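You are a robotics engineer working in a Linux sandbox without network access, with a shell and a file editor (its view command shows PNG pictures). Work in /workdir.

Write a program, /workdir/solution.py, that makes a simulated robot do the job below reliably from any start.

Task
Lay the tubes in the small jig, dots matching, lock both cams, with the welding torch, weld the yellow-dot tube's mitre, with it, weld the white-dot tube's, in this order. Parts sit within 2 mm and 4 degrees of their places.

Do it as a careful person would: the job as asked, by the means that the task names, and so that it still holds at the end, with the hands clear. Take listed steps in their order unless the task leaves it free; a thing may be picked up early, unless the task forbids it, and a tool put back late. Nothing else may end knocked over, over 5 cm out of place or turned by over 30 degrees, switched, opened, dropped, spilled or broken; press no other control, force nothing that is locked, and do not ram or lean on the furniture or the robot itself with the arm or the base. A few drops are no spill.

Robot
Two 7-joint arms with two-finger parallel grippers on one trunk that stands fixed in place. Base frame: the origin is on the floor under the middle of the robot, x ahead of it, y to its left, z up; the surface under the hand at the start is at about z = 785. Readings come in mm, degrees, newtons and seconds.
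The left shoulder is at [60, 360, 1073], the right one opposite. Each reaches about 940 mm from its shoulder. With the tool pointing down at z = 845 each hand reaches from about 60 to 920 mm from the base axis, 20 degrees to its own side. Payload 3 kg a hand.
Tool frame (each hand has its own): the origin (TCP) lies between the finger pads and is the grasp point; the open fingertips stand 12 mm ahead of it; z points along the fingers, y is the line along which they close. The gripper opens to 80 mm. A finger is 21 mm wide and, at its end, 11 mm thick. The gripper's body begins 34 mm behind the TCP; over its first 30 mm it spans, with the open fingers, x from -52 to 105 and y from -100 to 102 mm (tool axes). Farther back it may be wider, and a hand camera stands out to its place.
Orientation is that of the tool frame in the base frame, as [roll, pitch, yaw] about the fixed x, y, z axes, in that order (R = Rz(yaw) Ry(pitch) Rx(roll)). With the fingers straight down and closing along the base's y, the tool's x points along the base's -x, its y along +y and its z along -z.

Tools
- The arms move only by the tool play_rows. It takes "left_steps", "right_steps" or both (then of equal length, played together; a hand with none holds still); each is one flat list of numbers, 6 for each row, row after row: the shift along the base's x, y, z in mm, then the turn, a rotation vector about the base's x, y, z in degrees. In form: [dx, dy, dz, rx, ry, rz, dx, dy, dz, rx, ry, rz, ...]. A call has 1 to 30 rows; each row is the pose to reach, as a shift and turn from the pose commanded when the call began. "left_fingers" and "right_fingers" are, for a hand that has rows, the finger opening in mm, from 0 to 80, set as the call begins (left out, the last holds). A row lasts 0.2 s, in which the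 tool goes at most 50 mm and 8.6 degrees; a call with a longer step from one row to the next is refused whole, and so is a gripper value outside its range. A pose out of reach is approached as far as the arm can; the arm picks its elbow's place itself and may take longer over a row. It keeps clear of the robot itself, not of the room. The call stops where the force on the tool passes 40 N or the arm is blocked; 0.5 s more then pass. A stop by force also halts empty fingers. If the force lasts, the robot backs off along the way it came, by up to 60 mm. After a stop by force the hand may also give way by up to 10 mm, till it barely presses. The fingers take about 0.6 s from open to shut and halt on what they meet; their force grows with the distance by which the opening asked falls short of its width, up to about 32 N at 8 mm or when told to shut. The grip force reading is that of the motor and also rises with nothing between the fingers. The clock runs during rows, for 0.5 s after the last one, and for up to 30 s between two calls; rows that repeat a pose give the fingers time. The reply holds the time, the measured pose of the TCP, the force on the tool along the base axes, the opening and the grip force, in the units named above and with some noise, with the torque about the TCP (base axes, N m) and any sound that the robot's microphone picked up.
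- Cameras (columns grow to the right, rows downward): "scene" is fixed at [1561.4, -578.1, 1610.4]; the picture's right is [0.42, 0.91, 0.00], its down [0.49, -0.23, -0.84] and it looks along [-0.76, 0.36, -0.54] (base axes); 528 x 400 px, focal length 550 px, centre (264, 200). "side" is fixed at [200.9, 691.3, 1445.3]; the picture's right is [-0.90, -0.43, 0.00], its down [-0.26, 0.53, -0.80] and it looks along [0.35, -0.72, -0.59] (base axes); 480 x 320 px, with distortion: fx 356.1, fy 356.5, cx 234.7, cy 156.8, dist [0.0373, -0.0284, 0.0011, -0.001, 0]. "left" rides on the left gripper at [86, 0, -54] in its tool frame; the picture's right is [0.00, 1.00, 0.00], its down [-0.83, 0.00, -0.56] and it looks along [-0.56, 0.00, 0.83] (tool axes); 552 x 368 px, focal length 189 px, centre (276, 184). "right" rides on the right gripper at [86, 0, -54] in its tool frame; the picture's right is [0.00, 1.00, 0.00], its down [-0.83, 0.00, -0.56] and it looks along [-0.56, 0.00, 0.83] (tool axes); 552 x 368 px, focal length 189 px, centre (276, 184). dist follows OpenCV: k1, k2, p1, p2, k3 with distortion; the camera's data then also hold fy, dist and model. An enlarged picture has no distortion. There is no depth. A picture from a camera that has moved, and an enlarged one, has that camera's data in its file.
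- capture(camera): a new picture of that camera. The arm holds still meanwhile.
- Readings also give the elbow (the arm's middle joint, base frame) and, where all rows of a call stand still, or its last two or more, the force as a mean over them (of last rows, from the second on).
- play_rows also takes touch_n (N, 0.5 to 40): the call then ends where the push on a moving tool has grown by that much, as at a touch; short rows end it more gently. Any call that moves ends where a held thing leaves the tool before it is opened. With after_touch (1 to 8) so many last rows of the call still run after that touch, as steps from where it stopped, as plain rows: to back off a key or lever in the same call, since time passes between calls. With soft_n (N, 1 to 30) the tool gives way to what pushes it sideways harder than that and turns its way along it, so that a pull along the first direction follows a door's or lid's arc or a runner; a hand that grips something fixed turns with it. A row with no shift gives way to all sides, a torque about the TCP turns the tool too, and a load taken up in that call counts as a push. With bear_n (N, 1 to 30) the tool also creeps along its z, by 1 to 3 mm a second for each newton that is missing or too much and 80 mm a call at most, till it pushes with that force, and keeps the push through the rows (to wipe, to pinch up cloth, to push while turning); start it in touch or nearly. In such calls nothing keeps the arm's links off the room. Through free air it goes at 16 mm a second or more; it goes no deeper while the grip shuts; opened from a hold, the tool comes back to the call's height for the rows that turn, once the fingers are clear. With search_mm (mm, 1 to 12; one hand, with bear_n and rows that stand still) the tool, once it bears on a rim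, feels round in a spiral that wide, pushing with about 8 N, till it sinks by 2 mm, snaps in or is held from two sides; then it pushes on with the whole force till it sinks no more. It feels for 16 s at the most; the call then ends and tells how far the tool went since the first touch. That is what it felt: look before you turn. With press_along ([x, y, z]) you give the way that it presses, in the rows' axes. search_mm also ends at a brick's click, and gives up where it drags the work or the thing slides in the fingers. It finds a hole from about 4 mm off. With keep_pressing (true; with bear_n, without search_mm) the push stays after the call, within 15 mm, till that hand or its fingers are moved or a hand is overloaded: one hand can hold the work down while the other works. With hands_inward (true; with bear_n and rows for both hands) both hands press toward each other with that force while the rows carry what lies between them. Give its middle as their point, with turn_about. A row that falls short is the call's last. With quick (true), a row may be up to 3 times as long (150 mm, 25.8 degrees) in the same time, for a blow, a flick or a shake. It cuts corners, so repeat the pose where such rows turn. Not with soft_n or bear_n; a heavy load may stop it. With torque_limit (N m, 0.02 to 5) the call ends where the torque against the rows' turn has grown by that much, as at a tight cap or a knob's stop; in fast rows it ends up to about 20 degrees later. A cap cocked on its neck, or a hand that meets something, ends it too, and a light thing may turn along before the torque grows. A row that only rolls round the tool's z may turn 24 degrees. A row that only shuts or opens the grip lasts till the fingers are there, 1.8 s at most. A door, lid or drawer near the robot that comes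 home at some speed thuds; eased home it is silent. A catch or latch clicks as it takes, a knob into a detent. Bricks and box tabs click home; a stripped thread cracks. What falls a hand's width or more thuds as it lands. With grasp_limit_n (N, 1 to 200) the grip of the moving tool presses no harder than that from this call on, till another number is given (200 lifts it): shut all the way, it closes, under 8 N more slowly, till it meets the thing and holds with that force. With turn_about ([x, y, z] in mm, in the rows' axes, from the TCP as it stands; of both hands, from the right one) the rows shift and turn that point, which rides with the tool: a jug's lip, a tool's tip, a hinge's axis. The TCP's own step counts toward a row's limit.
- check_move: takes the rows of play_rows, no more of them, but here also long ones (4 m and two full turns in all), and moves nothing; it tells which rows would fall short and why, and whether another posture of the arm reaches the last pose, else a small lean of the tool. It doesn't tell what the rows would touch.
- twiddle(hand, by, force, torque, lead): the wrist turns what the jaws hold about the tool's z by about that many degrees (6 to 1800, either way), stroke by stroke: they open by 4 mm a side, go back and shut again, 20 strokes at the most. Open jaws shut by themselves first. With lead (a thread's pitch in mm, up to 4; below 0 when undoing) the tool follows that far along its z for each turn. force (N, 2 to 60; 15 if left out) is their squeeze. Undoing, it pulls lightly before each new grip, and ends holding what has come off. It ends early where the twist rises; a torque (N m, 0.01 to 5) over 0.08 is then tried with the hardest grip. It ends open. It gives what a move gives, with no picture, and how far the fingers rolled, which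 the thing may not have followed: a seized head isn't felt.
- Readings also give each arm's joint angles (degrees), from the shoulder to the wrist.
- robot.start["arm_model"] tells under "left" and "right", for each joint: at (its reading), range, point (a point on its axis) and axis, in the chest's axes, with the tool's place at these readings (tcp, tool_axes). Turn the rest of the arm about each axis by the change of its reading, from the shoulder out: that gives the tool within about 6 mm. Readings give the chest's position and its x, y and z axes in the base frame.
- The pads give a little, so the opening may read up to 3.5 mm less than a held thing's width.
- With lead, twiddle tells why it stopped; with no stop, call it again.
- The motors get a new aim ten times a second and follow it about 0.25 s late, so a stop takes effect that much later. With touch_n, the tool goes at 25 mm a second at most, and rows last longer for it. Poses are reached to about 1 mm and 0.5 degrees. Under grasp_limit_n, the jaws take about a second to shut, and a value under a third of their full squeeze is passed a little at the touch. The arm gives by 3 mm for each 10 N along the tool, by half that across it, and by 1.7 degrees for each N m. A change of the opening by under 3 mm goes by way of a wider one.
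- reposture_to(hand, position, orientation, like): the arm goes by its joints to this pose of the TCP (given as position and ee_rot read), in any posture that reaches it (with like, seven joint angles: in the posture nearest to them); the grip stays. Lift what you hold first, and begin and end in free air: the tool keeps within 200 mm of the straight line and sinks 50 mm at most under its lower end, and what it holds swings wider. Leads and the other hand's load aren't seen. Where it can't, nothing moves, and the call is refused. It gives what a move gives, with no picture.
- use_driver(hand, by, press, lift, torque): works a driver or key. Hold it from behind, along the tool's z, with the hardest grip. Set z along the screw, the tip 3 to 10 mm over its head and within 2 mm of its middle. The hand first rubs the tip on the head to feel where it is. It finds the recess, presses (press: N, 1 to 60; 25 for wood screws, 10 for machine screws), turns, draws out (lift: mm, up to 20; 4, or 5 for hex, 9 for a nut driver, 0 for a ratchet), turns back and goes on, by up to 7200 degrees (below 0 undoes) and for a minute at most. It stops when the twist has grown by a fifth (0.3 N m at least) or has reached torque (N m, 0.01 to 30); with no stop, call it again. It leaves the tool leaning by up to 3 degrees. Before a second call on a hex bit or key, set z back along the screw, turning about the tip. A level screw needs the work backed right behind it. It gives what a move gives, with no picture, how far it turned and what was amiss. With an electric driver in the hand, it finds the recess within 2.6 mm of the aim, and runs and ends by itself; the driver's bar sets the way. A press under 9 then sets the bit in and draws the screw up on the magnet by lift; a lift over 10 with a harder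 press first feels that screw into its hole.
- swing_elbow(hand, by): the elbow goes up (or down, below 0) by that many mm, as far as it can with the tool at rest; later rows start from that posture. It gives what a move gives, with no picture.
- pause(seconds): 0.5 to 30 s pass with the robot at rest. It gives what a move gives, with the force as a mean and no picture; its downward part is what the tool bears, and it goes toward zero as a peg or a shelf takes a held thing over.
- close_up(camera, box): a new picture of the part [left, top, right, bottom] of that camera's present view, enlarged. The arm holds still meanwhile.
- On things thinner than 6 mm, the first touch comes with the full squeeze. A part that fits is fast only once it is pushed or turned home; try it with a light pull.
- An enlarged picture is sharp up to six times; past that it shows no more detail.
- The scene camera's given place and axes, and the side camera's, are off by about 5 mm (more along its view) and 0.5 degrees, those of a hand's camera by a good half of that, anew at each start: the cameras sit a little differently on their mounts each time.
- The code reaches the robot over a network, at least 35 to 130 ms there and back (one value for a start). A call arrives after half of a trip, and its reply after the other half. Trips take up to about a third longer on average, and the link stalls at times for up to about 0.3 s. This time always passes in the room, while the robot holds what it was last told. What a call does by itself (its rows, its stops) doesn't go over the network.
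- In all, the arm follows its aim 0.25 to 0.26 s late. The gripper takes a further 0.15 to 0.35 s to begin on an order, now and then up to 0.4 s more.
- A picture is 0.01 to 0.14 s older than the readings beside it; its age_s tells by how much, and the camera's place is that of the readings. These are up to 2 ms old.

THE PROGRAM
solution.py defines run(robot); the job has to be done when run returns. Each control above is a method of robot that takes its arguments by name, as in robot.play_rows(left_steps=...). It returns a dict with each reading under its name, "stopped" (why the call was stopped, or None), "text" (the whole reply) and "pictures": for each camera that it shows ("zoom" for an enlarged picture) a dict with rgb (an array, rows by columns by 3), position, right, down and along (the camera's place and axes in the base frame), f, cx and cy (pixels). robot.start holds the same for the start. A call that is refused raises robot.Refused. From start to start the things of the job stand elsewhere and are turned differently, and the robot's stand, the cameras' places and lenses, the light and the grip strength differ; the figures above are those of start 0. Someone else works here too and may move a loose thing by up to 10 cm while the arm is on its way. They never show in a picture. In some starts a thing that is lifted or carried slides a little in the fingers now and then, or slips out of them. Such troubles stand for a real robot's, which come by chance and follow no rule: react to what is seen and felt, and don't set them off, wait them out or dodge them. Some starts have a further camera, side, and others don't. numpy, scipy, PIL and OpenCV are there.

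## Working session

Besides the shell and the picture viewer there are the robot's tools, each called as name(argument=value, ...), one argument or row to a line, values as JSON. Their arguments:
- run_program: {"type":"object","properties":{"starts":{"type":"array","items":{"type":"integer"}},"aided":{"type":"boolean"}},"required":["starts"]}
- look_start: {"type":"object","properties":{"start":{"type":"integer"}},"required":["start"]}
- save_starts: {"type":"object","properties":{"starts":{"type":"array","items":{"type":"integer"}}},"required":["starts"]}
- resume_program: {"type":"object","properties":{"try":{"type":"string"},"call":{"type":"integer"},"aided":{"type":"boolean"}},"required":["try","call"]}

Start 0 reads:
clock: 0.0
left_position: [584.0, 340.3, 1100.7]
left_ee_rot: [-180.0, 0.0, -180.0]
left_wrist_force: [0.9, 0.1, 0.4]
left_ft_torque: [0.0, 0.02, -0.01]
left_finger_gap: 80.1
left_grip_force: 0.1
left_joint angles: [2.5, -5.2, -0.3, 120.2, 0.0, 65.0, 2.1]
left_elbow: [114.5, 357.8, 1395.1]
right_position: [653.9, -221.0, 1108.4]
right_ee_rot: [-180.0, 0.0, 180.0]
right_wrist_force: [0.2, -0.1, -0.3]
right_ft_torque: [-0.03, 0.01, -0.04]
right_finger_gap: 80.0
right_grip_force: 0.0
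right_joint angles: [8.7, 9.5, 4.8, 100.8, -0.8, 69.7, 13.8]
right_elbow: [190.5, -334.9, 1372.2]
chest position: [0.1, 0.1, 1072.9]
chest axes: [[1.0, -0.0002, 0.0], [0.0002, 1.0, 0.0], [0.0, 0.0, 1.0]]
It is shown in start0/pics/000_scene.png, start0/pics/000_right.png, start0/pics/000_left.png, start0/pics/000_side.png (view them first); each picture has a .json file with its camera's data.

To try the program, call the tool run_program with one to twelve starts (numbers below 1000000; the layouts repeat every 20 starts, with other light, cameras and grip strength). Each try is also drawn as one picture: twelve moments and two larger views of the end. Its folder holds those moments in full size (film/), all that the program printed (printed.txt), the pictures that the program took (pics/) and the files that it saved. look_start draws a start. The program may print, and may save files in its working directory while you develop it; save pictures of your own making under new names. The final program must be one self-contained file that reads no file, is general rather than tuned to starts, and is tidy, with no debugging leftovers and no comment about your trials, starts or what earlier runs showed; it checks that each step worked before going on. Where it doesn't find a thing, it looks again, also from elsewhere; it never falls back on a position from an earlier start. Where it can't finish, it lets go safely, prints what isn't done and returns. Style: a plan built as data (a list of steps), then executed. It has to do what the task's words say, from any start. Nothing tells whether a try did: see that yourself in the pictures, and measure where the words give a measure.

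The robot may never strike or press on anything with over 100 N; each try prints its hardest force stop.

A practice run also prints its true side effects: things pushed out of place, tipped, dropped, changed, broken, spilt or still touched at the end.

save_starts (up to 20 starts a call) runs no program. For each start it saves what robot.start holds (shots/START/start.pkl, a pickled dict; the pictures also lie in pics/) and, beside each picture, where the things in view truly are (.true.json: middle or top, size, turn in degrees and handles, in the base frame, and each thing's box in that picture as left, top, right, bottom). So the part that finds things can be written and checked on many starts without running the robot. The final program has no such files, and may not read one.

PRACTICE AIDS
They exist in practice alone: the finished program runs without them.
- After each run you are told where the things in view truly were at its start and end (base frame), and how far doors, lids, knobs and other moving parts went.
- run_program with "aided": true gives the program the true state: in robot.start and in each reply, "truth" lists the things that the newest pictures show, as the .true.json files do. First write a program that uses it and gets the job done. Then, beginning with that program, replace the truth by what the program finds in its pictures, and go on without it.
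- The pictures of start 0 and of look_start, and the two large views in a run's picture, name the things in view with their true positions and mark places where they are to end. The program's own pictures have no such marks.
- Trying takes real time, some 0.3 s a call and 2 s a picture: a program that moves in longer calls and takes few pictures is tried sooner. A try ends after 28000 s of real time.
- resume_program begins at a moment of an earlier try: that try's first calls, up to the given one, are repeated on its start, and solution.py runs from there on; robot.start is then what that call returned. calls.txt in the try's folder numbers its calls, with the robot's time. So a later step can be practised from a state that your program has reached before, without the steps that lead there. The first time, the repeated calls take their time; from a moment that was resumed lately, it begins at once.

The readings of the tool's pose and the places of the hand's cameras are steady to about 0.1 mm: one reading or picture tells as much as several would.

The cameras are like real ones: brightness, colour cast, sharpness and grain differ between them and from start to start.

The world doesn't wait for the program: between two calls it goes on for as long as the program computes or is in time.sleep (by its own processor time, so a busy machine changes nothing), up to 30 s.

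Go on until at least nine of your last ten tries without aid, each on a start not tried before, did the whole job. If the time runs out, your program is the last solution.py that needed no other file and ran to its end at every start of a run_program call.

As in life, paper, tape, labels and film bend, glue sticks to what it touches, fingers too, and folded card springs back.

```bash
cd /workdir; ls -laR . | head -50; for f in start0/pics/*.json; do echo $f; cat $f; echo; done; nproc; python3 -c "import cv2, scipy, numpy; print(cv2.__version__, scipy.__version__, numpy.__version__)"
```

```text
.:
total 16
drwxr-xr-x  4 agent agent 4096 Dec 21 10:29 .
drwxr-xr-x 22 root  root  4096 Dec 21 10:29 ..
drwxr-xr-x  2 agent agent 4096 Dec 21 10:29 pics
drwxr-xr-x  3 agent agent 4096 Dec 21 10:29 start0

./pics:
total 8
drwxr-xr-x 2 agent agent 4096 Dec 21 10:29 .
drwxr-xr-x 4 agent agent 4096 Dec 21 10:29 ..

./start0:
total 12
drwxr-xr-x 3 agent agent 4096 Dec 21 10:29 .
drwxr-xr-x 4 agent agent 4096 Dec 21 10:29 ..
drwxr-xr-x 2 agent agent 4096 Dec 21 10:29 pics

./start0/pics:
total 1204
drwxr-xr-x 2 agent agent   4096 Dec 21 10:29 .
drwxr-xr-x 3 agent agent   4096 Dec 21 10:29 ..
-rw-r--r-- 1 agent agent    192 Jan  1  1970 000_left.json
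-rw-r--r-- 1 agent agent 287055 Jan  1  1970 000_left.png
-rw-r--r-- 1 agent agent    194 Jan  1  1970 000_right.json
-rw-r--r-- 1 agent agent 291788 Jan  1  1970 000_right.png
-rw-r--r-- 1 agent agent    196 Jan  1  1970 000_scene.json
-rw-r--r-- 1 agent agent 364658 Jan  1  1970 000_scene.png
-rw-r--r-- 1 agent agent    274 Jan  1  1970 000_side.json
-rw-r--r-- 1 agent agent 250338 Jan  1  1970 000_side.png
start0/pics/000_left.json
{"position": [497.7, 341.1, 1155.4], "right": [0.0007, 1.0, 0.0008], "down": [0.8279, -0.0011, 0.5609], "along": [0.5609, 0.0003, -0.8279], "f": 189.3, "cx": 276.0, "cy": 184.0, "age_s": 0.02}
start0/pics/000_right.json
{"position": [568.5, -220.5, 1163.2], "right": [0.0007, 1.0, 0.0013], "down": [0.8276, -0.0012, 0.5614], "along": [0.5614, 0.0008, -0.8276], "f": 189.3, "cx": 276.0, "cy": 184.0, "age_s": 0.023}
start0/pics/000_scene.json
{"position": [1561.4, -578.1, 1610.4], "right": [0.4226, 0.9063, 0.0], "down": [0.4908, -0.2288, -0.8407], "along": [-0.762, 0.3553, -0.5415], "f": 549.5, "cx": 264.0, "cy": 200.0, "age_s": 0.071}
start0/pics/000_side.json
{"position": [200.9, 691.3, 1445.3], "right": [-0.9007, -0.4344, 0.0], "down": [-0.258, 0.5349, -0.8046], "along": [0.3495, -0.7247, -0.5938], "f": 356.1, "cx": 234.7, "cy": 156.8, "fy": 356.5, "dist": [0.0373, -0.0284, 0.0011, -0.001, 0], "model": "radial", "age_s": 0.066}
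2
4.12.0 1.16.1 2.3.5
```

View /workdir/start0/pics/000_scene.png

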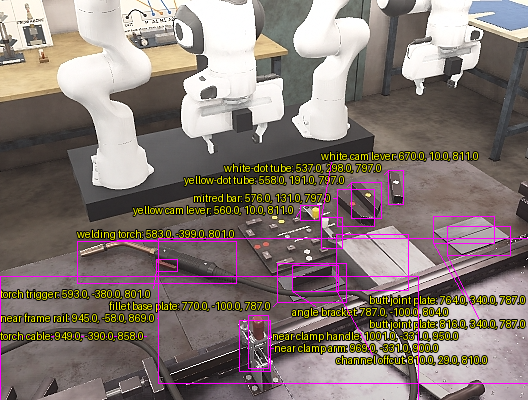

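View /workdir/start0/pics/000_right.png

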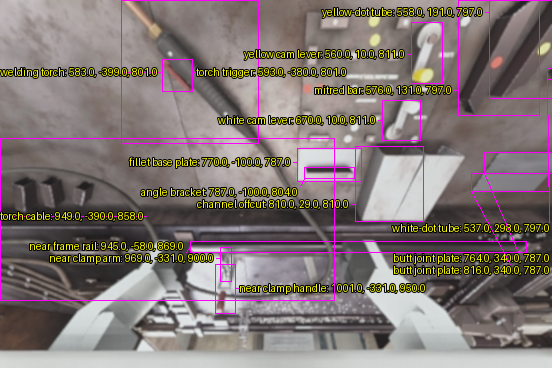

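View /workdir/start0/pics/000_left.png

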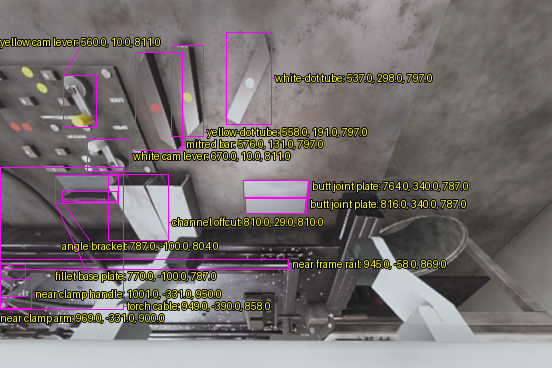

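View /workdir/start0/pics/000_side.png

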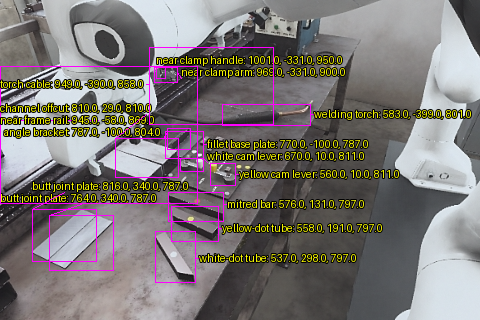

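save_starts(
  starts=[0,1,2,3,4,5,6,7,8,9,10,11,12,13,14,15,16,17,18,19],
)

```text
shots/0: start.pkl, pics/000_scene.true.json, pics/000_right.true.json, pics/000_left.true.json, pics/000_side.true.json
shots/1: start.pkl, pics/000_scene.true.json, pics/000_right.true.json, pics/000_left.true.json, pics/000_side.true.json
shots/2: start.pkl, pics/000_scene.true.json, pics/000_right.true.json, pics/000_left.true.json, pics/000_side.true.json
shots/3: start.pkl, pics/000_scene.true.json, pics/000_right.true.json, pics/000_left.true.json, pics/000_side.true.json
shots/4: start.pkl, pics/000_scene.true.json, pics/000_right.true.json, pics/000_left.true.json, pics/000_side.true.json
shots/5: start.pkl, pics/000_scene.true.json, pics/000_right.true.json, pics/000_left.true.json, pics/000_side.true.json
shots/6: start.pkl, pics/000_scene.true.json, pics/000_right.true.json, pics/000_left.true.json, pics/000_side.true.json
shots/7: start.pkl, pics/000_scene.true.json, pics/000_right.true.json, pics/000_left.true.json, pics/000_side.true.json
shots/8: start.pkl, pics/000_scene.true.json, pics/000_right.true.json, pics/000_left.true.json, pics/000_side.true.json
shots/9: start.pkl, pics/000_scene.true.json, pics/000_right.true.json, pics/000_left.true.json, pics/000_side.true.json
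shots/10: start.pkl, pics/000_scene.true.json, pics/000_right.true.json, pics/000_left.true.json, pics/000_side.true.json
shots/11: start.pkl, pics/000_scene.true.json, pics/000_right.true.json, pics/000_left.true.json, pics/000_side.true.json
shots/12: start.pkl, pics/000_scene.true.json, pics/000_right.true.json, pics/000_left.true.json, pics/000_side.true.json
shots/13: start.pkl, pics/000_scene.true.json, pics/000_right.true.json, pics/000_left.true.json, pics/000_side.true.json
shots/14: start.pkl, pics/000_scene.true.json, pics/000_right.true.json, pics/000_left.true.json, pics/000_side.true.json
shots/15: start.pkl, pics/000_scene.true.json, pics/000_right.true.json, pics/000_left.true.json, pics/000_side.true.json
shots/16: start.pkl, pics/000_scene.true.json, pics/000_right.true.json, pics/000_left.true.json, pics/000_side.true.json
shots/17: start.pkl, pics/000_scene.true.json, pics/000_right.true.json, pics/000_left.true.json, pics/000_side.true.json
shots/18: start.pkl, pics/000_scene.true.json, pics/000_right.true.json, pics/000_left.true.json, pics/000_side.true.json
shots/19: start.pkl, pics/000_scene.true.json, pics/000_right.true.json, pics/000_left.true.json, pics/000_side.true.json
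```

```bash
cd /workdir; ls shots/0 shots/0/pics; cat shots/0/pics/000_scene.true.json; echo; python3 -c "
import pickle
d=pickle.load(open('shots/0/start.pkl','rb'))
for k,v in d.items():
    if k=='pictures':
        for c,p in v.items(): print(c,{a:(b if a!='rgb' else b.shape) for a,b in p.items()})
    else: print(k,repr(v))
"
```

```text
shots/0:
pics
start.pkl

shots/0/pics:
000_left.json
000_left.png
000_left.true.json
000_right.json
000_right.png
000_right.true.json
000_scene.json
000_scene.png
000_scene.true.json
000_side.json
000_side.png
000_side.true.json
{"time_s": 0.0, "things": [{"name": "mitred bar", "centre": [576.0, 131.0, 797.0], "size": [25.0, 160.0, 25.0], "yaw": 91.0, "tilt": 0, "foot_top_z": [785.0, 810.0], "box": [337, 189, 374, 226]}, {"name": "yellow-dot tube", "centre": [558.0, 191.0, 797.0], "size": [140.0, 25.0, 25.0], "yaw": -5.0, "tilt": 0, "foot_top_z": [785.0, 810.0], "box": [351, 182, 381, 218]}, {"name": "white-dot tube", "centre": [537.0, 298.0, 797.0], "size": [140.0, 25.0, 25.0], "yaw": 149.0, "tilt": 0, "foot_top_z": [785.0, 810.0], "box": [388, 170, 403, 204]}, {"name": "welding torch", "centre": [583.0, -399.0, 801.0], "size": [247.0, 37.0, 299.0], "yaw": -1.0, "tilt": 93, "foot_top_z": [768.0, 834.0], "handles": [[611.0, -333.0, 804.0]], "box": [77, 241, 236, 283]}, {"name": "torch trigger", "centre": [593.0, -380.0, 801.0], "handles": [[607.0, -375.0, 801.0]], "moves": "turns", "axis": [0.05, -0.06, 1.0], "pivot": [573.0, -389.0, 802.0], "now": -0.0, "shut_open": [0.0, 8.0], "box": [156, 259, 177, 271]}, {"name": "angle bracket", "centre": [787.0, -100.0, 804.0], "size": [100.0, 30.0, 30.0], "yaw": -90.0, "tilt": 0, "foot_top_z": [789.0, 819.0], "box": [292, 265, 338, 291]}, {"name": "butt joint plate", "centre": [764.0, 340.0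, 787.0], "size": [150.0, 50.0, 4.0], "yaw": -90.0, "tilt": 0, "foot_top_z": [785.0, 789.0], "box": [433, 216, 494, 243]}, {"name": "fillet base plate", "centre": [770.0, -100.0, 787.0], "size": [130.0, 80.0, 4.0], "yaw": -90.0, "tilt": 0, "foot_top_z": [785.0, 789.0], "box": [277, 263, 346, 302]}, {"name": "white cam lever", "centre": [670.0, 10.0, 811.0], "handles": [[638.0, 10.0, 830.0]], "moves": "turns", "axis": [0.0, 0.0, 1.0], "pivot": [683.0, 10.0, 796.0], "now": 90.0, "shut_open": [0.0, 90.0], "box": [321, 217, 342, 248]}, {"name": "yellow cam lever", "centre": [560.0, 10.0, 811.0], "handles": [[593.0, 10.0, 830.0]], "moves": "turns", "axis": [0.0, 0.0, -1.0], "pivot": [548.0, 10.0, 796.0], "now": 90.0, "shut_open": [0.0, 90.0], "box": [300, 205, 319, 220]}, {"name": "butt joint plate", "centre": [816.0, 340.0, 787.0], "size": [150.0, 50.0, 4.0], "yaw": -90.0, "tilt": 0, "foot_top_z": [785.0, 789.0], "box": [447, 226, 510, 255]}, {"name": "near clamp arm", "centre": [969.0, -331.0, 900.0], "moves": "turns", "axis": [0.0, 1.0, 0.0], "pivot": [1023.0, -331.0, 902.0], "now": 1.3, "shut_open": [0.0, 85.0], "box": [239, 320, 270, 371]}, {"name": "near clamp handle", "centre": [1001.0, -331.0, 950.0], "handles": [[1001.0, -331.0, 965.0]], "moves": "turns", "axis": [0.0, 1.0, 0.0], "pivot": [1001.0, -331.0, 890.0], "now": -0.0, "shut_open": [0.0, 60.0], "box": [248, 315, 268, 368]}, {"name": "near frame rail", "centre": [945.0, -58.0, 869.0], "size": [860.0, 20.0, 15.0], "yaw": -90.0, "tilt": 0, "foot_top_z": [862.0, 877.0], "box": [158, 238, 528, 383]}, {"name": "channel offcut", "centre": [810.0, 29.0, 810.0], "size": [74.0, 170.0, 50.0], "yaw": -90.0, "tilt": 0, "foot_top_z": [785.0, 835.0], "box": [336, 234, 408, 290]}, {"name": "torch cable", "centre": [949.0, -390.0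, 858.0], "corners": [[1217.0, -261.0, 856.0], [974.0, -82.0, 887.0], [749.0, -702.0, 849.0], [775.0, -922.0, 840.0]], "top_z": 888.0, "box": [0, 276, 418, 400]}]}
stopped None
text 'clock: 0.0\nleft_position: [584.0, 340.3, 1100.7]\nleft_ee_rot: [-180.0, 0.0, -180.0]\nleft_wrist_force: [0.9, 0.1, 0.4]\nleft_ft_torque: [0.0, 0.02, -0.01]\nleft_finger_gap: 80.1\nleft_grip_force: 0.1\nleft_joint angles: [2.5, -5.2, -0.3, 120.2, 0.0, 65.0, 2.1]\nleft_elbow: [114.5, 357.8, 1395.1]\nright_position: [653.9, -221.0, 1108.4]\nright_ee_rot: [-180.0, 0.0, 180.0]\nright_wrist_force: [0.2, -0.1, -0.3]\nright_ft_torque: [-0.03, 0.01, -0.04]\nright_finger_gap: 80.0\nright_grip_force: 0.0\nright_joint angles: [8.7, 9.5, 4.8, 100.8, -0.8, 69.7, 13.8]\nright_elbow: [190.5, -334.9, 1372.2]\nchest position: [0.1, 0.1, 1072.9]\nchest axes: [[1.0, -0.0002, 0.0], [0.0002, 1.0, 0.0], [0.0, 0.0, 1.0]]'
clock 0.0
left_position [584.0, 340.3, 1100.7]
left_ee_rot [-180.0, 0.0, -180.0]
left_wrist_force [0.9, 0.1, 0.4]
left_ft_torque [0.0, 0.02, -0.01]
left_finger_gap 80.1
left_grip_force 0.1
left_joint angles [2.5, -5.2, -0.3, 120.2, 0.0, 65.0, 2.1]
left_elbow [114.5, 357.8, 1395.1]
right_position [653.9, -221.0, 1108.4]
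right_ee_rot [-180.0, 0.0, 180.0]
right_wrist_force [0.2, -0.1, -0.3]
right_ft_torque [-0.03, 0.01, -0.04]
right_finger_gap 80.0
right_grip_force 0.0
right_joint angles [8.7, 9.5, 4.8, 100.8, -0.8, 69.7, 13.8]
right_elbow [190.5, -334.9, 1372.2]
chest position [0.1, 0.1, 1072.9]
chest axes [[1.0, -0.0002, 0.0], [0.0002, 1.0, 0.0], [0.0, 0.0, 1.0]]
scene {'position': array([1561.4, -578.1, 1610.4]), 'right': array([0.4226, 0.9063, 0.    ]), 'down': array([ 0.4908, -0.2288, -0.8407]), 'along': array([-0.762 ,  0.3553, -0.5415]), 'f': 549.5, 'cx': 264.0, 'cy': 200.0, 'age_s': 0.071, 'rgb': (400, 528, 3)}
right {'position': array([ 568.5, -220.5, 1163.2]), 'right': array([7.0e-04, 1.0e+00, 1.3e-03]), 'down': array([ 0.8276, -0.0012,  0.5614]), 'along': array([ 5.614e-01,  8.000e-04, -8.276e-01]), 'f': 189.3, 'cx': 276.0, 'cy': 184.0, 'age_s': 0.023, 'rgb': (368, 552, 3)}
left {'position': array([ 497.7,  341.1, 1155.4]), 'right': array([7.e-04, 1.e+00, 8.e-04]), 'down': array([ 0.8279, -0.0011,  0.5609]), 'along': array([ 5.609e-01,  3.000e-04, -8.279e-01]), 'f': 189.3, 'cx': 276.0, 'cy': 184.0, 'age_s': 0.02, 'rgb': (368, 552, 3)}
side {'position': array([ 200.9,  691.3, 1445.3]), 'right': array([-0.9007, -0.4344,  0.    ]), 'down': array([-0.258 ,  0.5349, -0.8046]), 'along': array([ 0.3495, -0.7247, -0.5938]), 'f': 356.1, 'cx': 234.7, 'cy': 156.8, 'fy': 356.5, 'dist': array([ 0.0373, -0.0284,  0.0011, -0.001 ,  0.    ]), 'model': 'radial', 'age_s': 0.066, 'rgb': (320, 480, 3)}
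arm_model {'left': {'at': [2.48, -5.19, -0.34, 120.19, -0.03, 65.01, 2.15], 'range': [[-164.0, 164.0], [-99.0, 99.0], [-164.0, 164.0], [6.0, 174.0], [-164.0, 164.0], [-33.0, 179.0], [-209.0, 119.0]], 'point': [[60.0, 360.0, 0.0], [60.0, 360.0, 0.0], [31.4, 361.2, 314.7], [113.5, 358.2, 322.2], [496.1, 343.8, 234.7], [496.1, 343.8, 234.7], [584.1, 340.5, 127.7]], 'axis': [[0.0, 0.0, -1.0], [0.0432, 0.9991, 0.0], [0.0904, -0.0039, -0.9959], [0.0374, 0.9993, -0.0005], [-0.9057, 0.0341, 0.4226], [0.0377, 0.9993, 0.0], [0.0001, 0.0, 1.0]], 'slides': [False, False, False, False, False, False, False], 'tcp': [584.1, 340.5, 27.7], 'tool_axes': [[-1.0, 0.0002, 0.0001], [0.0002, 1.0, 0.0], [-0.0001, 0.0, -1.0]]}, 'right': {'at': [8.72, 9.5, 4.8, 100.82, -0.84, 69.71, 13.76], 'range': [[-164.0, 164.0], [-99.0, 99.0], [-164.0, 164.0], [6.0, 174.0], [-164.0, 164.0], [-33.0, 179.0], [-209.0, 119.0]], 'point': [[60.0, -360.0, 0.0], [60.0, -360.0, 0.0], [111.5, -352.1, 311.7], [190.6, -333.0, 298.1], [568.6, -241.8, 242.3], [568.6, -241.8, 242.3], [654.1, -220.8, 135.3]], 'axis': [[0.0, 0.0, 1.0], [-0.1516, 0.9884, 0.0], [0.1631, 0.025, 0.9863], [-0.2327, 0.9725, 0.0138], [0.9111, 0.2229, -0.3467], [-0.2377, 0.9714, 0.0], [0.0001, 0.0001, -1.0]], 'slides': [False, False, False, False, False, False, False], 'tcp': [654.1, -220.8, 35.3], 'tool_axes': [[-1.0, 0.0002, -0.0001], [0.0002, 1.0, 0.0001], [0.0001, 0.0001, -1.0]]}}
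```

```bash
cd /workdir; cat > tab.py <<'E'
import json,pickle,glob
for s in range(20):
    th={}
    for f in glob.glob(f'shots/{s}/pics/*.true.json'):
        for t in json.load(open(f))['things']:
            th.setdefault(t['name'],t)
    d=pickle.load(open(f'shots/{s}/start.pkl','rb'))
    print('==',s,list(d['pictures']),d['left_position'],d['right_position'],d['chest position'],d['left_ee_rot'],d['right_ee_rot'])
    for n in th:
        t=th[n]
        if any(k in n for k in ['tube','bar','torch','cam']):
            print('   ',n,{k:v for k,v in t.items() if k not in('name','box','moves','shut_open')})
    print('   others',[(n,th[n]['centre']) for n in th if not any(k in n for k in ['tube','bar','torch','cam'])])
E
python3 tab.py | cut -c1-420 | head -120
```

```text
== 0 ['scene', 'right', 'left', 'side'] [584.0, 340.3, 1100.7] [653.9, -221.0, 1108.4] [0.1, 0.1, 1072.9] [-180.0, 0.0, -180.0] [-180.0, 0.0, 180.0]
    mitred bar {'centre': [576.0, 131.0, 797.0], 'size': [25.0, 160.0, 25.0], 'yaw': 91.0, 'tilt': 0, 'foot_top_z': [785.0, 810.0]}
    yellow-dot tube {'centre': [558.0, 191.0, 797.0], 'size': [140.0, 25.0, 25.0], 'yaw': -5.0, 'tilt': 0, 'foot_top_z': [785.0, 810.0]}
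    white-dot tube {'centre': [537.0, 298.0, 797.0], 'size': [140.0, 25.0, 25.0], 'yaw': 149.0, 'tilt': 0, 'foot_top_z': [785.0, 810.0]}
    welding torch {'centre': [583.0, -399.0, 801.0], 'size': [247.0, 37.0, 299.0], 'yaw': -1.0, 'tilt': 93, 'foot_top_z': [768.0, 834.0], 'handles': [[611.0, -333.0, 804.0]]}
    torch trigger {'centre': [593.0, -380.0, 801.0], 'handles': [[607.0, -375.0, 801.0]], 'axis': [0.05, -0.06, 1.0], 'pivot': [573.0, -389.0, 802.0], 'now': -0.0}
    white cam lever {'centre': [670.0, 10.0, 811.0], 'handles': [[638.0, 10.0, 830.0]], 'axis': [0.0, 0.0, 1.0], 'pivot': [683.0, 10.0, 796.0], 'now': 90.0}
    yellow cam lever {'centre': [560.0, 10.0, 811.0], 'handles': [[593.0, 10.0, 830.0]], 'axis': [0.0, 0.0, -1.0], 'pivot': [548.0, 10.0, 796.0], 'now': 90.0}
    torch cable {'centre': [949.0, -390.0, 858.0], 'corners': [[1217.0, -261.0, 856.0], [974.0, -82.0, 887.0], [749.0, -702.0, 849.0], [775.0, -922.0, 840.0]], 'top_z': 888.0}
   others [('angle bracket', [787.0, -100.0, 804.0]), ('butt joint plate', [764.0, 340.0, 787.0]), ('fillet base plate', [770.0, -100.0, 787.0]), ('near clamp arm', [969.0, -331.0, 900.0]), ('near clamp handle', [1001.0, -331.0, 950.0]), ('near frame rail', [945.0, -58.0, 869.0]), ('channel offcut', [810.0, 29.0, 810.0])]
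== 1 ['scene', 'right', 'left', 'side'] [465.9, 249.9, 1132.8] [621.8, -151.8, 1118.9] [-0.1, 0.1, 1073.0] [-180.0, 0.0, 180.0] [-180.0, 0.0, -180.0]
    mitred bar {'centre': [435.0, 112.0, 797.0], 'size': [25.0, 160.0, 25.0], 'yaw': -89.0, 'tilt': 0, 'foot_top_z': [785.0, 810.0]}
    yellow-dot tube {'centre': [464.0, 188.0, 797.0], 'size': [140.0, 25.0, 25.0], 'yaw': -10.0, 'tilt': 0, 'foot_top_z': [785.0, 810.0]}
    white-dot tube {'centre': [350.0, 308.0, 797.0], 'size': [140.0, 25.0, 25.0], 'yaw': 63.0, 'tilt': 0, 'foot_top_z': [785.0, 810.0]}
    welding torch {'centre': [436.0, -430.0, 800.0], 'size': [247.0, 37.0, 299.0], 'yaw': -3.0, 'tilt': 95, 'foot_top_z': [757.0, 842.0], 'handles': [[467.0, -364.0, 804.0]]}
    torch cable {'centre': [531.0, -333.0, 822.0], 'corners': [[719.0, -24.0, 839.0], [495.0, -2.0, 824.0], [625.0, -922.0, 840.0], [625.0, -922.0, 840.0]], 'top_z': 845.0}
    white cam lever {'centre': [520.0, 10.0, 811.0], 'handles': [[488.0, 10.0, 830.0]], 'axis': [0.0, 0.0, 1.0], 'pivot': [533.0, 10.0, 796.0], 'now': 90.0}
    yellow cam lever {'centre': [410.0, 10.0, 811.0], 'handles': [[443.0, 10.0, 830.0]], 'axis': [0.0, 0.0, -1.0], 'pivot': [398.0, 10.0, 796.0], 'now': 90.0}
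   others [('near frame rail', [795.0, -58.0, 869.0]), ('angle bracket', [637.0, -100.0, 804.0]), ('fillet base plate', [620.0, -100.0, 787.0]), ('near clamp handle', [851.0, -331.0, 950.0]), ('near clamp arm', [819.0, -331.0, 900.0]), ('channel offcut', [660.0, 29.0, 810.0]), ('butt joint plate', [614.0, 340.0, 787.0])]
== 2 ['scene', 'right', 'left', 'side'] [514.1, 269.6, 1126.9] [572.6, -164.0, 1166.0] [0.0, -0.0, 1073.0] [180.0, 0.0, 180.0] [180.0, 0.0, -180.0]
    mitred bar {'centre': [501.0, 124.0, 797.0], 'size': [25.0, 160.0, 25.0], 'yaw': 60.0, 'tilt': 0, 'foot_top_z': [785.0, 810.0]}
    yellow-dot tube {'centre': [414.0, 231.0, 797.0], 'size': [140.0, 25.0, 25.0], 'yaw': -156.0, 'tilt': 0, 'foot_top_z': [785.0, 810.0]}
    white-dot tube {'centre': [556.0, 271.0, 797.0], 'size': [140.0, 25.0, 25.0], 'yaw': -43.0, 'tilt': 0, 'foot_top_z': [785.0, 810.0]}
    welding torch {'centre': [498.0, -421.0, 801.0], 'size': [247.0, 37.0, 299.0], 'yaw': -4.0, 'tilt': 93, 'foot_top_z': [769.0, 833.0], 'handles': [[530.0, -356.0, 804.0]]}
    white cam lever {'centre': [570.0, -40.0, 811.0], 'handles': [[538.0, -40.0, 830.0]], 'axis': [0.0, 0.0, 1.0], 'pivot': [582.0, -40.0, 796.0], 'now': 90.0}
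    yellow cam lever {'centre': [460.0, -40.0, 811.0], 'handles': [[492.0, -40.0, 830.0]], 'axis': [0.0, 0.0, -1.0], 'pivot': [448.0, -40.0, 796.0], 'now': 90.0}
    torch trigger {'centre': [509.0, -402.0, 802.0], 'handles': [[523.0, -398.0, 801.0]], 'axis': [0.04, -0.06, 1.0], 'pivot': [489.0, -410.0, 802.0], 'now': -0.0}
   others [('butt joint plate', [664.0, 290.0, 787.0]), ('angle bracket', [687.0, -150.0, 804.0]), ('fillet base plate', [670.0, -150.0, 787.0]), ('channel offcut', [710.0, -21.0, 810.0]), ('near frame rail', [846.0, -108.0, 869.0]), ('box section offcut', [730.0, 492.0, 812.0]), ('near clamp handle', [901.0, -381.0, 950.0])]
== 3 ['scene', 'right', 'left', 'side'] [487.6, 236.9, 1098.9] [644.3, -248.0, 1100.7] [0.1, 0.0, 1073.1] [180.0, 0.0, -180.0] [180.0, 0.0, -180.0]
    mitred bar {'centre': [680.0, 133.0, 797.0], 'size': [25.0, 160.0, 25.0], 'yaw': -114.0, 'tilt': 0, 'foot_top_z': [785.0, 810.0]}
    yellow-dot tube {'centre': [576.0, 53.0, 797.0], 'size': [140.0, 25.0, 25.0], 'yaw': -177.0, 'tilt': 0, 'foot_top_z': [785.0, 810.0]}
    white-dot tube {'centre': [631.0, 307.0, 797.0], 'size': [140.0, 25.0, 25.0], 'yaw': -77.0, 'tilt': 0, 'foot_top_z': [785.0, 810.0]}
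    welding torch {'centre': [641.0, -416.0, 801.0], 'size': [247.0, 37.0, 299.0], 'yaw': -4.0, 'tilt': 93, 'foot_top_z': [769.0, 834.0], 'handles': [[673.0, -350.0, 804.0]]}
    torch trigger {'centre': [652.0, -396.0, 802.0], 'handles': [[666.0, -392.0, 801.0]], 'axis': [0.04, -0.06, 1.0], 'pivot': [632.0, -405.0, 802.0], 'now': -0.0}
    yellow cam lever {'centre': [610.0, -40.0, 811.0], 'handles': [[642.0, -40.0, 830.0]], 'axis': [0.0, 0.0, -1.0], 'pivot': [598.0, -40.0, 796.0], 'now': 90.0}
    white cam lever {'centre': [720.0, -40.0, 811.0], 'handles': [[688.0, -40.0, 830.0]], 'axis': [0.0, 0.0, 1.0], 'pivot': [732.0, -40.0, 796.0], 'now': 90.0}
   others [('angle bracket', [837.0, -150.0, 804.0]), ('fillet base plate', [820.0, -150.0, 787.0]), ('channel offcut', [860.0, -21.0, 810.0]), ('gas nozzle', [519.0, -531.0, 800.0]), ('near frame rail', [996.0, -108.0, 869.0]), ('near clamp arm', [1019.0, -381.0, 900.0])]
== 4 ['scene', 'right', 'left', 'side'] [514.8, 346.4, 1099.2] [407.3, -50.0, 1105.2] [0.1, -0.0, 1072.9] [-180.0, 0.0, -180.0] [-180.0, 0.0, -180.0]
    mitred bar {'centre': [610.0, 421.0, 797.0], 'size': [25.0, 160.0, 25.0], 'yaw': -41.0, 'tilt': 0, 'foot_top_z': [785.0, 810.0]}
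    yellow-dot tube {'centre': [625.0, 266.0, 797.0], 'size': [140.0, 25.0, 25.0], 'yaw': 2.0, 'tilt': 0, 'foot_top_z': [785.0, 810.0]}
    white-dot tube {'centre': [672.0, 313.0, 797.0], 'size': [140.0, 25.0, 25.0], 'yaw': -2.0, 'tilt': 0, 'foot_top_z': [785.0, 810.0]}
    welding torch {'centre': [644.0, -360.0, 801.0], 'size': [247.0, 37.0, 299.0], 'yaw': -6.0, 'tilt': 93, 'foot_top_z': [768.0, 834.0], 'handles': [[679.0, -296.0, 804.0]]}
    yellow cam lever {'centre': [610.0, 60.0, 811.0], 'handles': [[642.0, 60.0, 830.0]], 'axis': [0.0, 0.0, -1.0], 'pivot': [598.0, 60.0, 796.0], 'now': 90.0}
    white cam lever {'centre': [720.0, 60.0, 811.0], 'handles': [[688.0, 60.0, 830.0]], 'axis': [0.0, 0.0, 1.0], 'pivot': [732.0, 60.0, 796.0], 'now': 90.0}
   others [('butt joint plate', [814.0, 390.0, 787.0])]
== 5 ['scene', 'right', 'left', 'side'] [464.4, 306.3, 1104.2] [678.5, -140.8, 1068.0] [0.0, -0.1, 1072.9] [180.0, 0.0, 180.0] [180.0, 0.0, 180.0]
    mitred bar {'centre': [549.0, 204.0, 797.0], 'size': [25.0, 160.0, 25.0], 'yaw': 66.0, 'tilt': 0, 'foot_top_z': [785.0, 810.0]}
    yellow-dot tube {'centre': [653.0, 379.0, 797.0], 'size': [140.0, 25.0, 25.0], 'yaw': 34.0, 'tilt': 0, 'foot_top_z': [785.0, 810.0]}
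    white-dot tube {'centre': [515.0, 375.0, 797.0], 'size': [140.0, 25.0, 25.0], 'yaw': -80.0, 'tilt': 0, 'foot_top_z': [785.0, 810.0]}
    welding torch {'centre': [592.0, -313.0, 801.0], 'size': [247.0, 37.0, 299.0], 'yaw': -2.0, 'tilt': 93, 'foot_top_z': [769.0, 833.0], 'handles': [[623.0, -247.0, 804.0]]}
    torch trigger {'centre': [603.0, -294.0, 802.0], 'handles': [[617.0, -289.0, 801.0]], 'axis': [0.04, -0.06, 1.0], 'pivot': [583.0, -303.0, 802.0], 'now': -0.0}
    white cam lever {'centre': [670.0, 60.0, 811.0], 'handles': [[638.0, 60.0, 830.0]], 'axis': [0.0, 0.0, 1.0], 'pivot': [682.0, 60.0, 796.0], 'now': 90.0}
    yellow cam lever {'centre': [560.0, 60.0, 811.0], 'handles': [[592.0, 60.0, 830.0]], 'axis': [0.0, 0.0, -1.0], 'pivot': [548.0, 60.0, 796.0], 'now': 90.0}
    torch cable {'centre': [922.0, -379.0, 852.0], 'corners': [[1191.0, -268.0, 856.0], [942.0, -67.0, 885.0], [690.0, -611.0, 816.0], [775.0, -872.0, 840.0]], 'top_z': 901.0}
   others [('angle bracket', [787.0, -50.0, 804.0]), ('fillet base plate', [770.0, -50.0, 787.0]), ('near frame rail', [946.0, -8.0, 869.0]), ('channel offcut', [810.0, 79.0, 810.0]), ('near clamp arm', [969.0, -281.0, 900.0]), ('near clamp handle', [1001.0, -281.0, 950.0]), ('gas nozzle', [473.0, -431.0, 800.0])]
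== 6 ['scene', 'right', 'left', 'side'] [502.7, 190.9, 1174.6] [557.1, -263.9, 1159.5] [0.0, 0.0, 1073.0] [180.0, 0.0, 180.0] [180.0, 0.0, -180.0]
    mitred bar {'centre': [616.0, 75.0, 797.0], 'size': [25.0, 160.0, 25.0], 'yaw': -74.0, 'tilt': 0, 'foot_top_z': [785.0, 810.0]}
    yellow-dot tube {'centre': [667.0, 166.0, 797.0], 'size': [140.0, 25.0, 25.0], 'yaw': 17.0, 'tilt': 0, 'foot_top_z': [785.0, 810.0]}
    white-dot tube {'centre': [632.0, 292.0, 797.0], 'size': [140.0, 25.0, 25.0], 'yaw': -43.0, 'tilt': 0, 'foot_top_z': [785.0, 810.0]}
    welding torch {'centre': [627.0, -468.0, 801.0], 'size': [247.0, 37.0, 299.0], 'yaw': 0.0, 'tilt': 93, 'foot_top_z': [770.0, 833.0], 'handles': [[654.0, -401.0, 804.0]]}
    torch trigger {'centre': [636.0, -448.0, 802.0], 'handles': [[651.0, -443.0, 801.0]], 'axis': [0.04, -0.05, 1.0], 'pivot': [618.0, -458.0, 802.0], 'now': -0.0}
    yellow cam lever {'centre': [610.0, -40.0, 811.0], 'handles': [[642.0, -40.0, 830.0]], 'axis': [0.0, 0.0, -1.0], 'pivot': [598.0, -40.0, 796.0], 'now': 90.0}
    white cam lever {'centre': [720.0, -40.0, 811.0], 'handles': [[688.0, -40.0, 830.0]], 'axis': [0.0, 0.0, 1.0], 'pivot': [732.0, -40.0, 796.0], 'now': 90.0}
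   others []
== 7 ['scene', 'right', 'left', 'side'] [458.6, 272.3, 1088.8] [530.5, -171.8, 1122.6] [0.1, -0.1, 1072.9] [-180.0, 0.0, -180.0] [-180.0, 0.0, 180.0]
    mitred bar {'centre': [545.0, 144.0, 797.0], 'size': [25.0, 160.0, 25.0], 'yaw': -84.0, 'tilt': 0, 'foot_top_z': [785.0, 810.0]}
    yellow-dot tube {'centre': [637.0, 219.0, 797.0], 'size': [140.0, 25.0, 25.0], 'yaw': 172.0, 'tilt': 0, 'foot_top_z': [785.0, 810.0]}
    white-dot tube {'centre': [525.0, 377.0, 797.0], 'size': [140.0, 25.0, 25.0], 'yaw': 81.0, 'tilt': 0, 'foot_top_z': [785.0, 810.0]}
    welding torch {'centre': [531.0, -414.0, 802.0], 'size': [247.0, 37.0, 299.0], 'yaw': 1.0, 'tilt': 93, 'foot_top_z': [771.0, 832.0], 'handles': [[557.0, -346.0, 804.0]]}
    yellow cam lever {'centre': [510.0, 10.0, 811.0], 'handles': [[543.0, 10.0, 830.0]], 'axis': [0.0, 0.0, -1.0], 'pivot': [498.0, 10.0, 796.0], 'now': 90.0}
    white cam lever {'centre': [620.0, 10.0, 811.0], 'handles': [[588.0, 10.0, 830.0]], 'axis': [0.0, 0.0, 1.0], 'pivot': [633.0, 10.0, 796.0], 'now': 90.0}
    torch trigger {'centre': [540.0, -394.0, 802.0], 'handles': [[554.0, -389.0, 801.0]], 'axis': [0.04, -0.04, 1.0], 'pivot': [521.0, -404.0, 802.0], 'now': -0.0}
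   others [('angle bracket', [737.0, -100.0, 804.0]), ('fillet base plate', [720.0, -100.0, 787.0]), ('butt joint plate', [714.0, 340.0, 787.0]), ('channel offcut', [760.0, 29.0, 810.0])]
== 8 ['scene', 'right', 'left', 'side'] [453.4, 284.7, 1082.7] [499.6, -187.2, 1160.2] [0.1, -0.1, 1072.9] [180.0, 0.0, 180.0] [180.0, 0.0, -180.0]
    mitred bar {'centre': [509.0, 140.0, 797.0], 'size': [25.0, 160.0, 25.0], 'yaw': 88.0, 'tilt': 0, 'foot_top_z': [785.0, 810.0]}
    yellow-dot tube {'centre': [496.0, 240.0, 797.0], 'size': [140.0, 25.0, 25.0], 'yaw': -28.0, 'tilt': 0, 'foot_top_z': [785.0, 810.0]}
    white-dot tube {'centre': [570.0, 345.0, 797.0], 'size': [140.0, 25.0, 25.0], 'yaw': -3.0, 'tilt': 0, 'foot_top_z': [785.0, 810.0]}
    welding torch {'centre': [541.0, -394.0, 801.0], 'size': [247.0, 37.0, 299.0], 'yaw': -2.0, 'tilt': 93, 'foot_top_z': [769.0, 833.0], 'handles': [[571.0, -328.0, 804.0]]}
    yellow cam lever {'centre': [510.0, 10.0, 811.0], 'handles': [[543.0, 10.0, 830.0]], 'axis': [0.0, 0.0, -1.0], 'pivot': [498.0, 10.0, 796.0], 'now': 90.0}
    torch trigger {'centre': [551.0, -374.0, 802.0], 'handles': [[566.0, -370.0, 801.0]], 'axis': [0.04, -0.05, 1.0], 'pivot': [532.0, -383.0, 802.0], 'now': -0.0}
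    white cam lever {'centre': [620.0, 10.0, 811.0], 'handles': [[588.0, 10.0, 830.0]], 'axis': [0.0, 0.0, 1.0], 'pivot': [633.0, 10.0, 796.0], 'now': 90.0}
   others [('butt joint plate', [714.0, 340.0, 787.0]), ('angle bracket', [737.0, -100.0, 804.0]), ('fillet base plate', [720.0, -100.0, 787.0]), ('channel offcut', [760.0, 106.0, 810.0])]
== 9 ['scene', 'right', 'left', 'side'] [440.1, 337.0, 1103.8] [592.5, -117.8, 1077.8] [-0.1, 0.1, 1073.1] [-180.0, 0.0, 180.0] [180.0, 0.0, 180.0]
    mitred bar {'centre': [649.0, 206.0, 797.0], 'size': [25.0, 160.0, 25.0], 'yaw': -90.0, 'tilt': 0, 'foot_top_z': [785.0, 810.0]}
    yellow-dot tube {'centre': [624.0, 283.0, 797.0], 'size': [140.0, 25.0, 25.0], 'yaw': -11.0, 'tilt': 0, 'foot_top_z': [785.0, 810.0]}
    white-dot tube {'centre': [627.0, 400.0, 797.0], 'size': [140.0, 25.0, 25.0], 'yaw': 8.0, 'tilt': 0, 'foot_top_z': [785.0, 810.0]}
    welding torch {'centre': [643.0, -355.0, 801.0], 'size': [247.0, 37.0, 299.0], 'yaw': -5.0, 'tilt': 93, 'foot_top_z': [768.0, 834.0], 'handles': [[677.0, -291.0, 804.0]]}
    yellow cam lever {'centre': [610.0, 60.0, 811.0], 'handles': [[643.0, 60.0, 830.0]], 'axis': [0.0, 0.0, -1.0], 'pivot': [598.0, 60.0, 796.0], 'now': 90.0}
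    torch cable {'centre': [717.0, -277.0, 824.0], 'corners': [[893.0, 45.0, 841.0], [666.0, 62.0, 837.0], [825.0, -872.0, 840.0], [825.0, -872.0, 840.0]], 'top_z': 846.0}
    white cam lever {'centre': [720.0, 60.0, 811.0], 'handles': [[688.0, 60.0, 830.0]], 'axis': [0.0, 0.0, 1.0], 'pivot': [733.0, 60.0, 796.0], 'now': 90.0}
    torch trigger {'centre': [655.0, -336.0, 801.0], 'handles': [[669.0, -332.0, 801.0]], 'axis': [0.04, -0.06, 1.0], 'pivot': [635.0, -344.0, 802.0], 'now': -0.0}
   others [('angle bracket', [837.0, -50.0, 804.0]), ('fillet base plate', [820.0, -50.0, 787.0]), ('channel offcut', [860.0, 79.0, 810.0])]
== 10 ['scene', 'right', 'left', 'side'] [426.4, 304.3, 1078.0] [628.7, -67.3, 1125.2] [0.0, -0.1, 1073.2] [180.0, 0.0, 180.0] [-180.0, 0.0, -180.0]
    mitred bar {'centre': [603.0, 272.0, 797.0], 'size': [25.0, 160.0, 25.0], 'yaw': 104.0, 'tilt': 0, 'foot_top_z': [785.0, 810.0]}
    yellow-dot tube {'centre': [582.0, 437.0, 797.0], 'size': [140.0, 25.0, 25.0], 'yaw': -164.0, 'tilt': 0, 'foot_top_z': [785.0, 810.0]}
    white-dot tube {'centre': [591.0, 357.0, 797.0], 'size': [140.0, 25.0, 25.0], 'yaw': -170.0, 'tilt': 0, 'foot_top_z': [785.0, 810.0]}
    welding torch {'centre': [631.0, -313.0, 802.0], 'size': [247.0, 37.0, 299.0], 'yaw': 3.0, 'tilt': 93, 'foot_top_z': [772.0, 831.0], 'handles': [[655.0, -244.0, 804.0]]}
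    yellow cam lever {'centre': [610.0, 110.0, 811.0], 'handles': [[643.0, 110.0, 830.0]], 'axis': [0.0, 0.0, -1.0], 'pivot': [598.0, 110.0, 796.0], 'now': 90.0}
    white cam lever {'centre': [720.0, 110.0, 811.0], 'handles': [[688.0, 110.0, 830.0]], 'axis': [0.0, 0.0, 1.0], 'pivot': [733.0, 110.0, 796.0], 'now': 90.0}
    torch trigger {'centre': [640.0, -292.0, 802.0], 'handles': [[654.0, -286.0, 801.0]], 'axis': [0.04, -0.04, 1.0], 'pivot': [621.0, -303.0, 802.0], 'now': -0.0}
   others [('angle bracket', [837.0, 0.0, 804.0]), ('fillet base plate', [820.0, 0.0, 787.0]), ('channel offcut', [860.0, 129.0, 810.0])]
== 11 ['scene', 'right', 'left', 'side'] [571.9, 312.6, 1090.2] [511.1, -233.8, 1149.2] [0.1, -0.0, 1073.1] [180.0, 0.0, -180.0] [180.0, 0.0, 180.0]
    mitred bar {'centre': [487.0, 61.0, 797.0], 'size': [25.0, 160.0, 25.0], 'yaw': -85.0, 'tilt': 0, 'foot_top_z': [785.0, 810.0]}
    yellow-dot tube {'centre': [488.0, 260.0, 797.0], 'size': [140.0, 25.0, 25.0], 'yaw': 162.0, 'tilt': 0, 'foot_top_z': [785.0, 810.0]}
    white-dot tube {'centre': [457.0, 171.0, 797.0], 'size': [140.0, 25.0, 25.0], 'yaw': -161.0, 'tilt': 0, 'foot_top_z': [785.0, 810.0]}
    welding torch {'centre': [478.0, -424.0, 802.0], 'size': [247.0, 37.0, 299.0], 'yaw': 1.0, 'tilt': 92, 'foot_top_z': [774.0, 830.0], 'handles': [[505.0, -356.0, 803.0]]}
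    torch trigger {'centre': [487.0, -404.0, 802.0], 'handles': [[502.0, -398.0, 802.0]], 'axis': [0.03, -0.04, 1.0], 'pivot': [469.0, -414.0, 802.0], 'now': -0.0}
    yellow cam lever {'centre': [460.0, -40.0, 811.0], 'handles': [[492.0, -40.0, 830.0]], 'axis': [0.0, 0.0, -1.0], 'pivot': [448.0, -40.0, 796.0], 'now': 90.0}
    white cam lever {'centre': [570.0, -40.0, 811.0], 'handles': [[538.0, -40.0, 830.0]], 'axis': [0.0, 0.0, 1.0], 'pivot': [582.0, -40.0, 796.0], 'now': 90.0}
    square tube {'centre': [864.0, 462.0, 865.0], 'size': [400.0, 20.0, 30.0], 'yaw': 0.0, 'tilt': 0, 'foot_top_z': [850.0, 880.0]}
   others [('butt joint plate', [664.0, 290.0, 787.0]), ('box section offcut', [730.0, 492.0, 812.0]), ('angle bracket', [687.0, -150.0, 804.0]), ('channel offcut', [710.0, 56.0, 810.0]), ('fillet base plate', [670.0, -150.0, 787.0])]
== 12 ['scene', 'right', 'left', 'side'] [591.8, 310.8, 1099.3] [632.2, -125.2, 1113.9] [-0.0, -0.1, 1073.1] [-180.0, 0.0, 180.0] [180.0, 0.0, -180.0]
    mitred bar {'centre': [525.0, 149.0, 797.0], 'size': [25.0, 160.0, 25.0], 'yaw': -105.0, 'tilt': 0, 'foot_top_z': [785.0, 810.0]}
    yellow-dot tube {'centre': [481.0, 287.0, 797.0], 'size': [140.0, 25.0, 25.0], 'yaw': 97.0, 'tilt': 0, 'foot_top_z': [785.0, 810.0]}
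    white-dot tube {'centre': [598.0, 303.0, 797.0], 'size': [140.0, 25.0, 25.0], 'yaw': 53.0, 'tilt': 0, 'foot_top_z': [785.0, 810.0]}
    welding torch {'centre': [492.0, -375.0, 801.0], 'size': [247.0, 37.0, 299.0], 'yaw': -3.0, 'tilt': 93, 'foot_top_z': [767.0, 835.0], 'handles': [[524.0, -309.0, 804.0]]}
    white cam lever {'centre': [570.0, 10.0, 811.0], 'handles': [[538.0, 10.0, 830.0]], 'axis': [0.0, 0.0, 1.0], 'pivot': [583.0, 10.0, 796.0], 'now': 90.0}
    yellow cam lever {'centre': [460.0, 10.0, 811.0], 'handles': [[493.0, 10.0, 830.0]], 'axis': [0.0, 0.0, -1.0], 'pivot': [448.0, 10.0, 796.0], 'now': 90.0}
   others [('angle bracket', [687.0, -100.0, 804.0]), ('butt joint plate', [664.0, 340.0, 787.0]), ('fillet base plate', [670.0, -100.0, 787.0]), ('near frame rail', [845.0, -58.0, 869.0]), ('channel offcut', [710.0, 29.0, 810.0]), ('near clamp handle', [901.0, -331.0, 950.0]), ('near clamp arm', [869.0, -331.0, 900.0]), ('box section offcut', [730.0, 542.0, 812.0])]
== 13 ['scene', 'right', 'left', 'side'] [378.2, 360.6, 1074.2] [664.7, -66.9, 1137.2] [-0.0, -0.1, 1073.2] [-180.0, 0.0, -180.0] [180.0, 0.0, -180.0]
```

```bash
cd /workdir; mkdir -p v; python3 -c "
from PIL import Image
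for cam in ['scene','right','left']:
    ims=[Image.open(f'shots/{s}/pics/000_{cam}.png') for s in range(20)]
    w,h=ims[0].size
    for k in range(2):
        M=Image.new('RGB',(w*3,h*4))
        for i,im in enumerate(ims[k*10:k*10+10]): M.paste(im,((i%3)*w,(i//3)*h))
        M.save(f'v/m_{cam}{k}.png')
"
```

```text
(no output)
```

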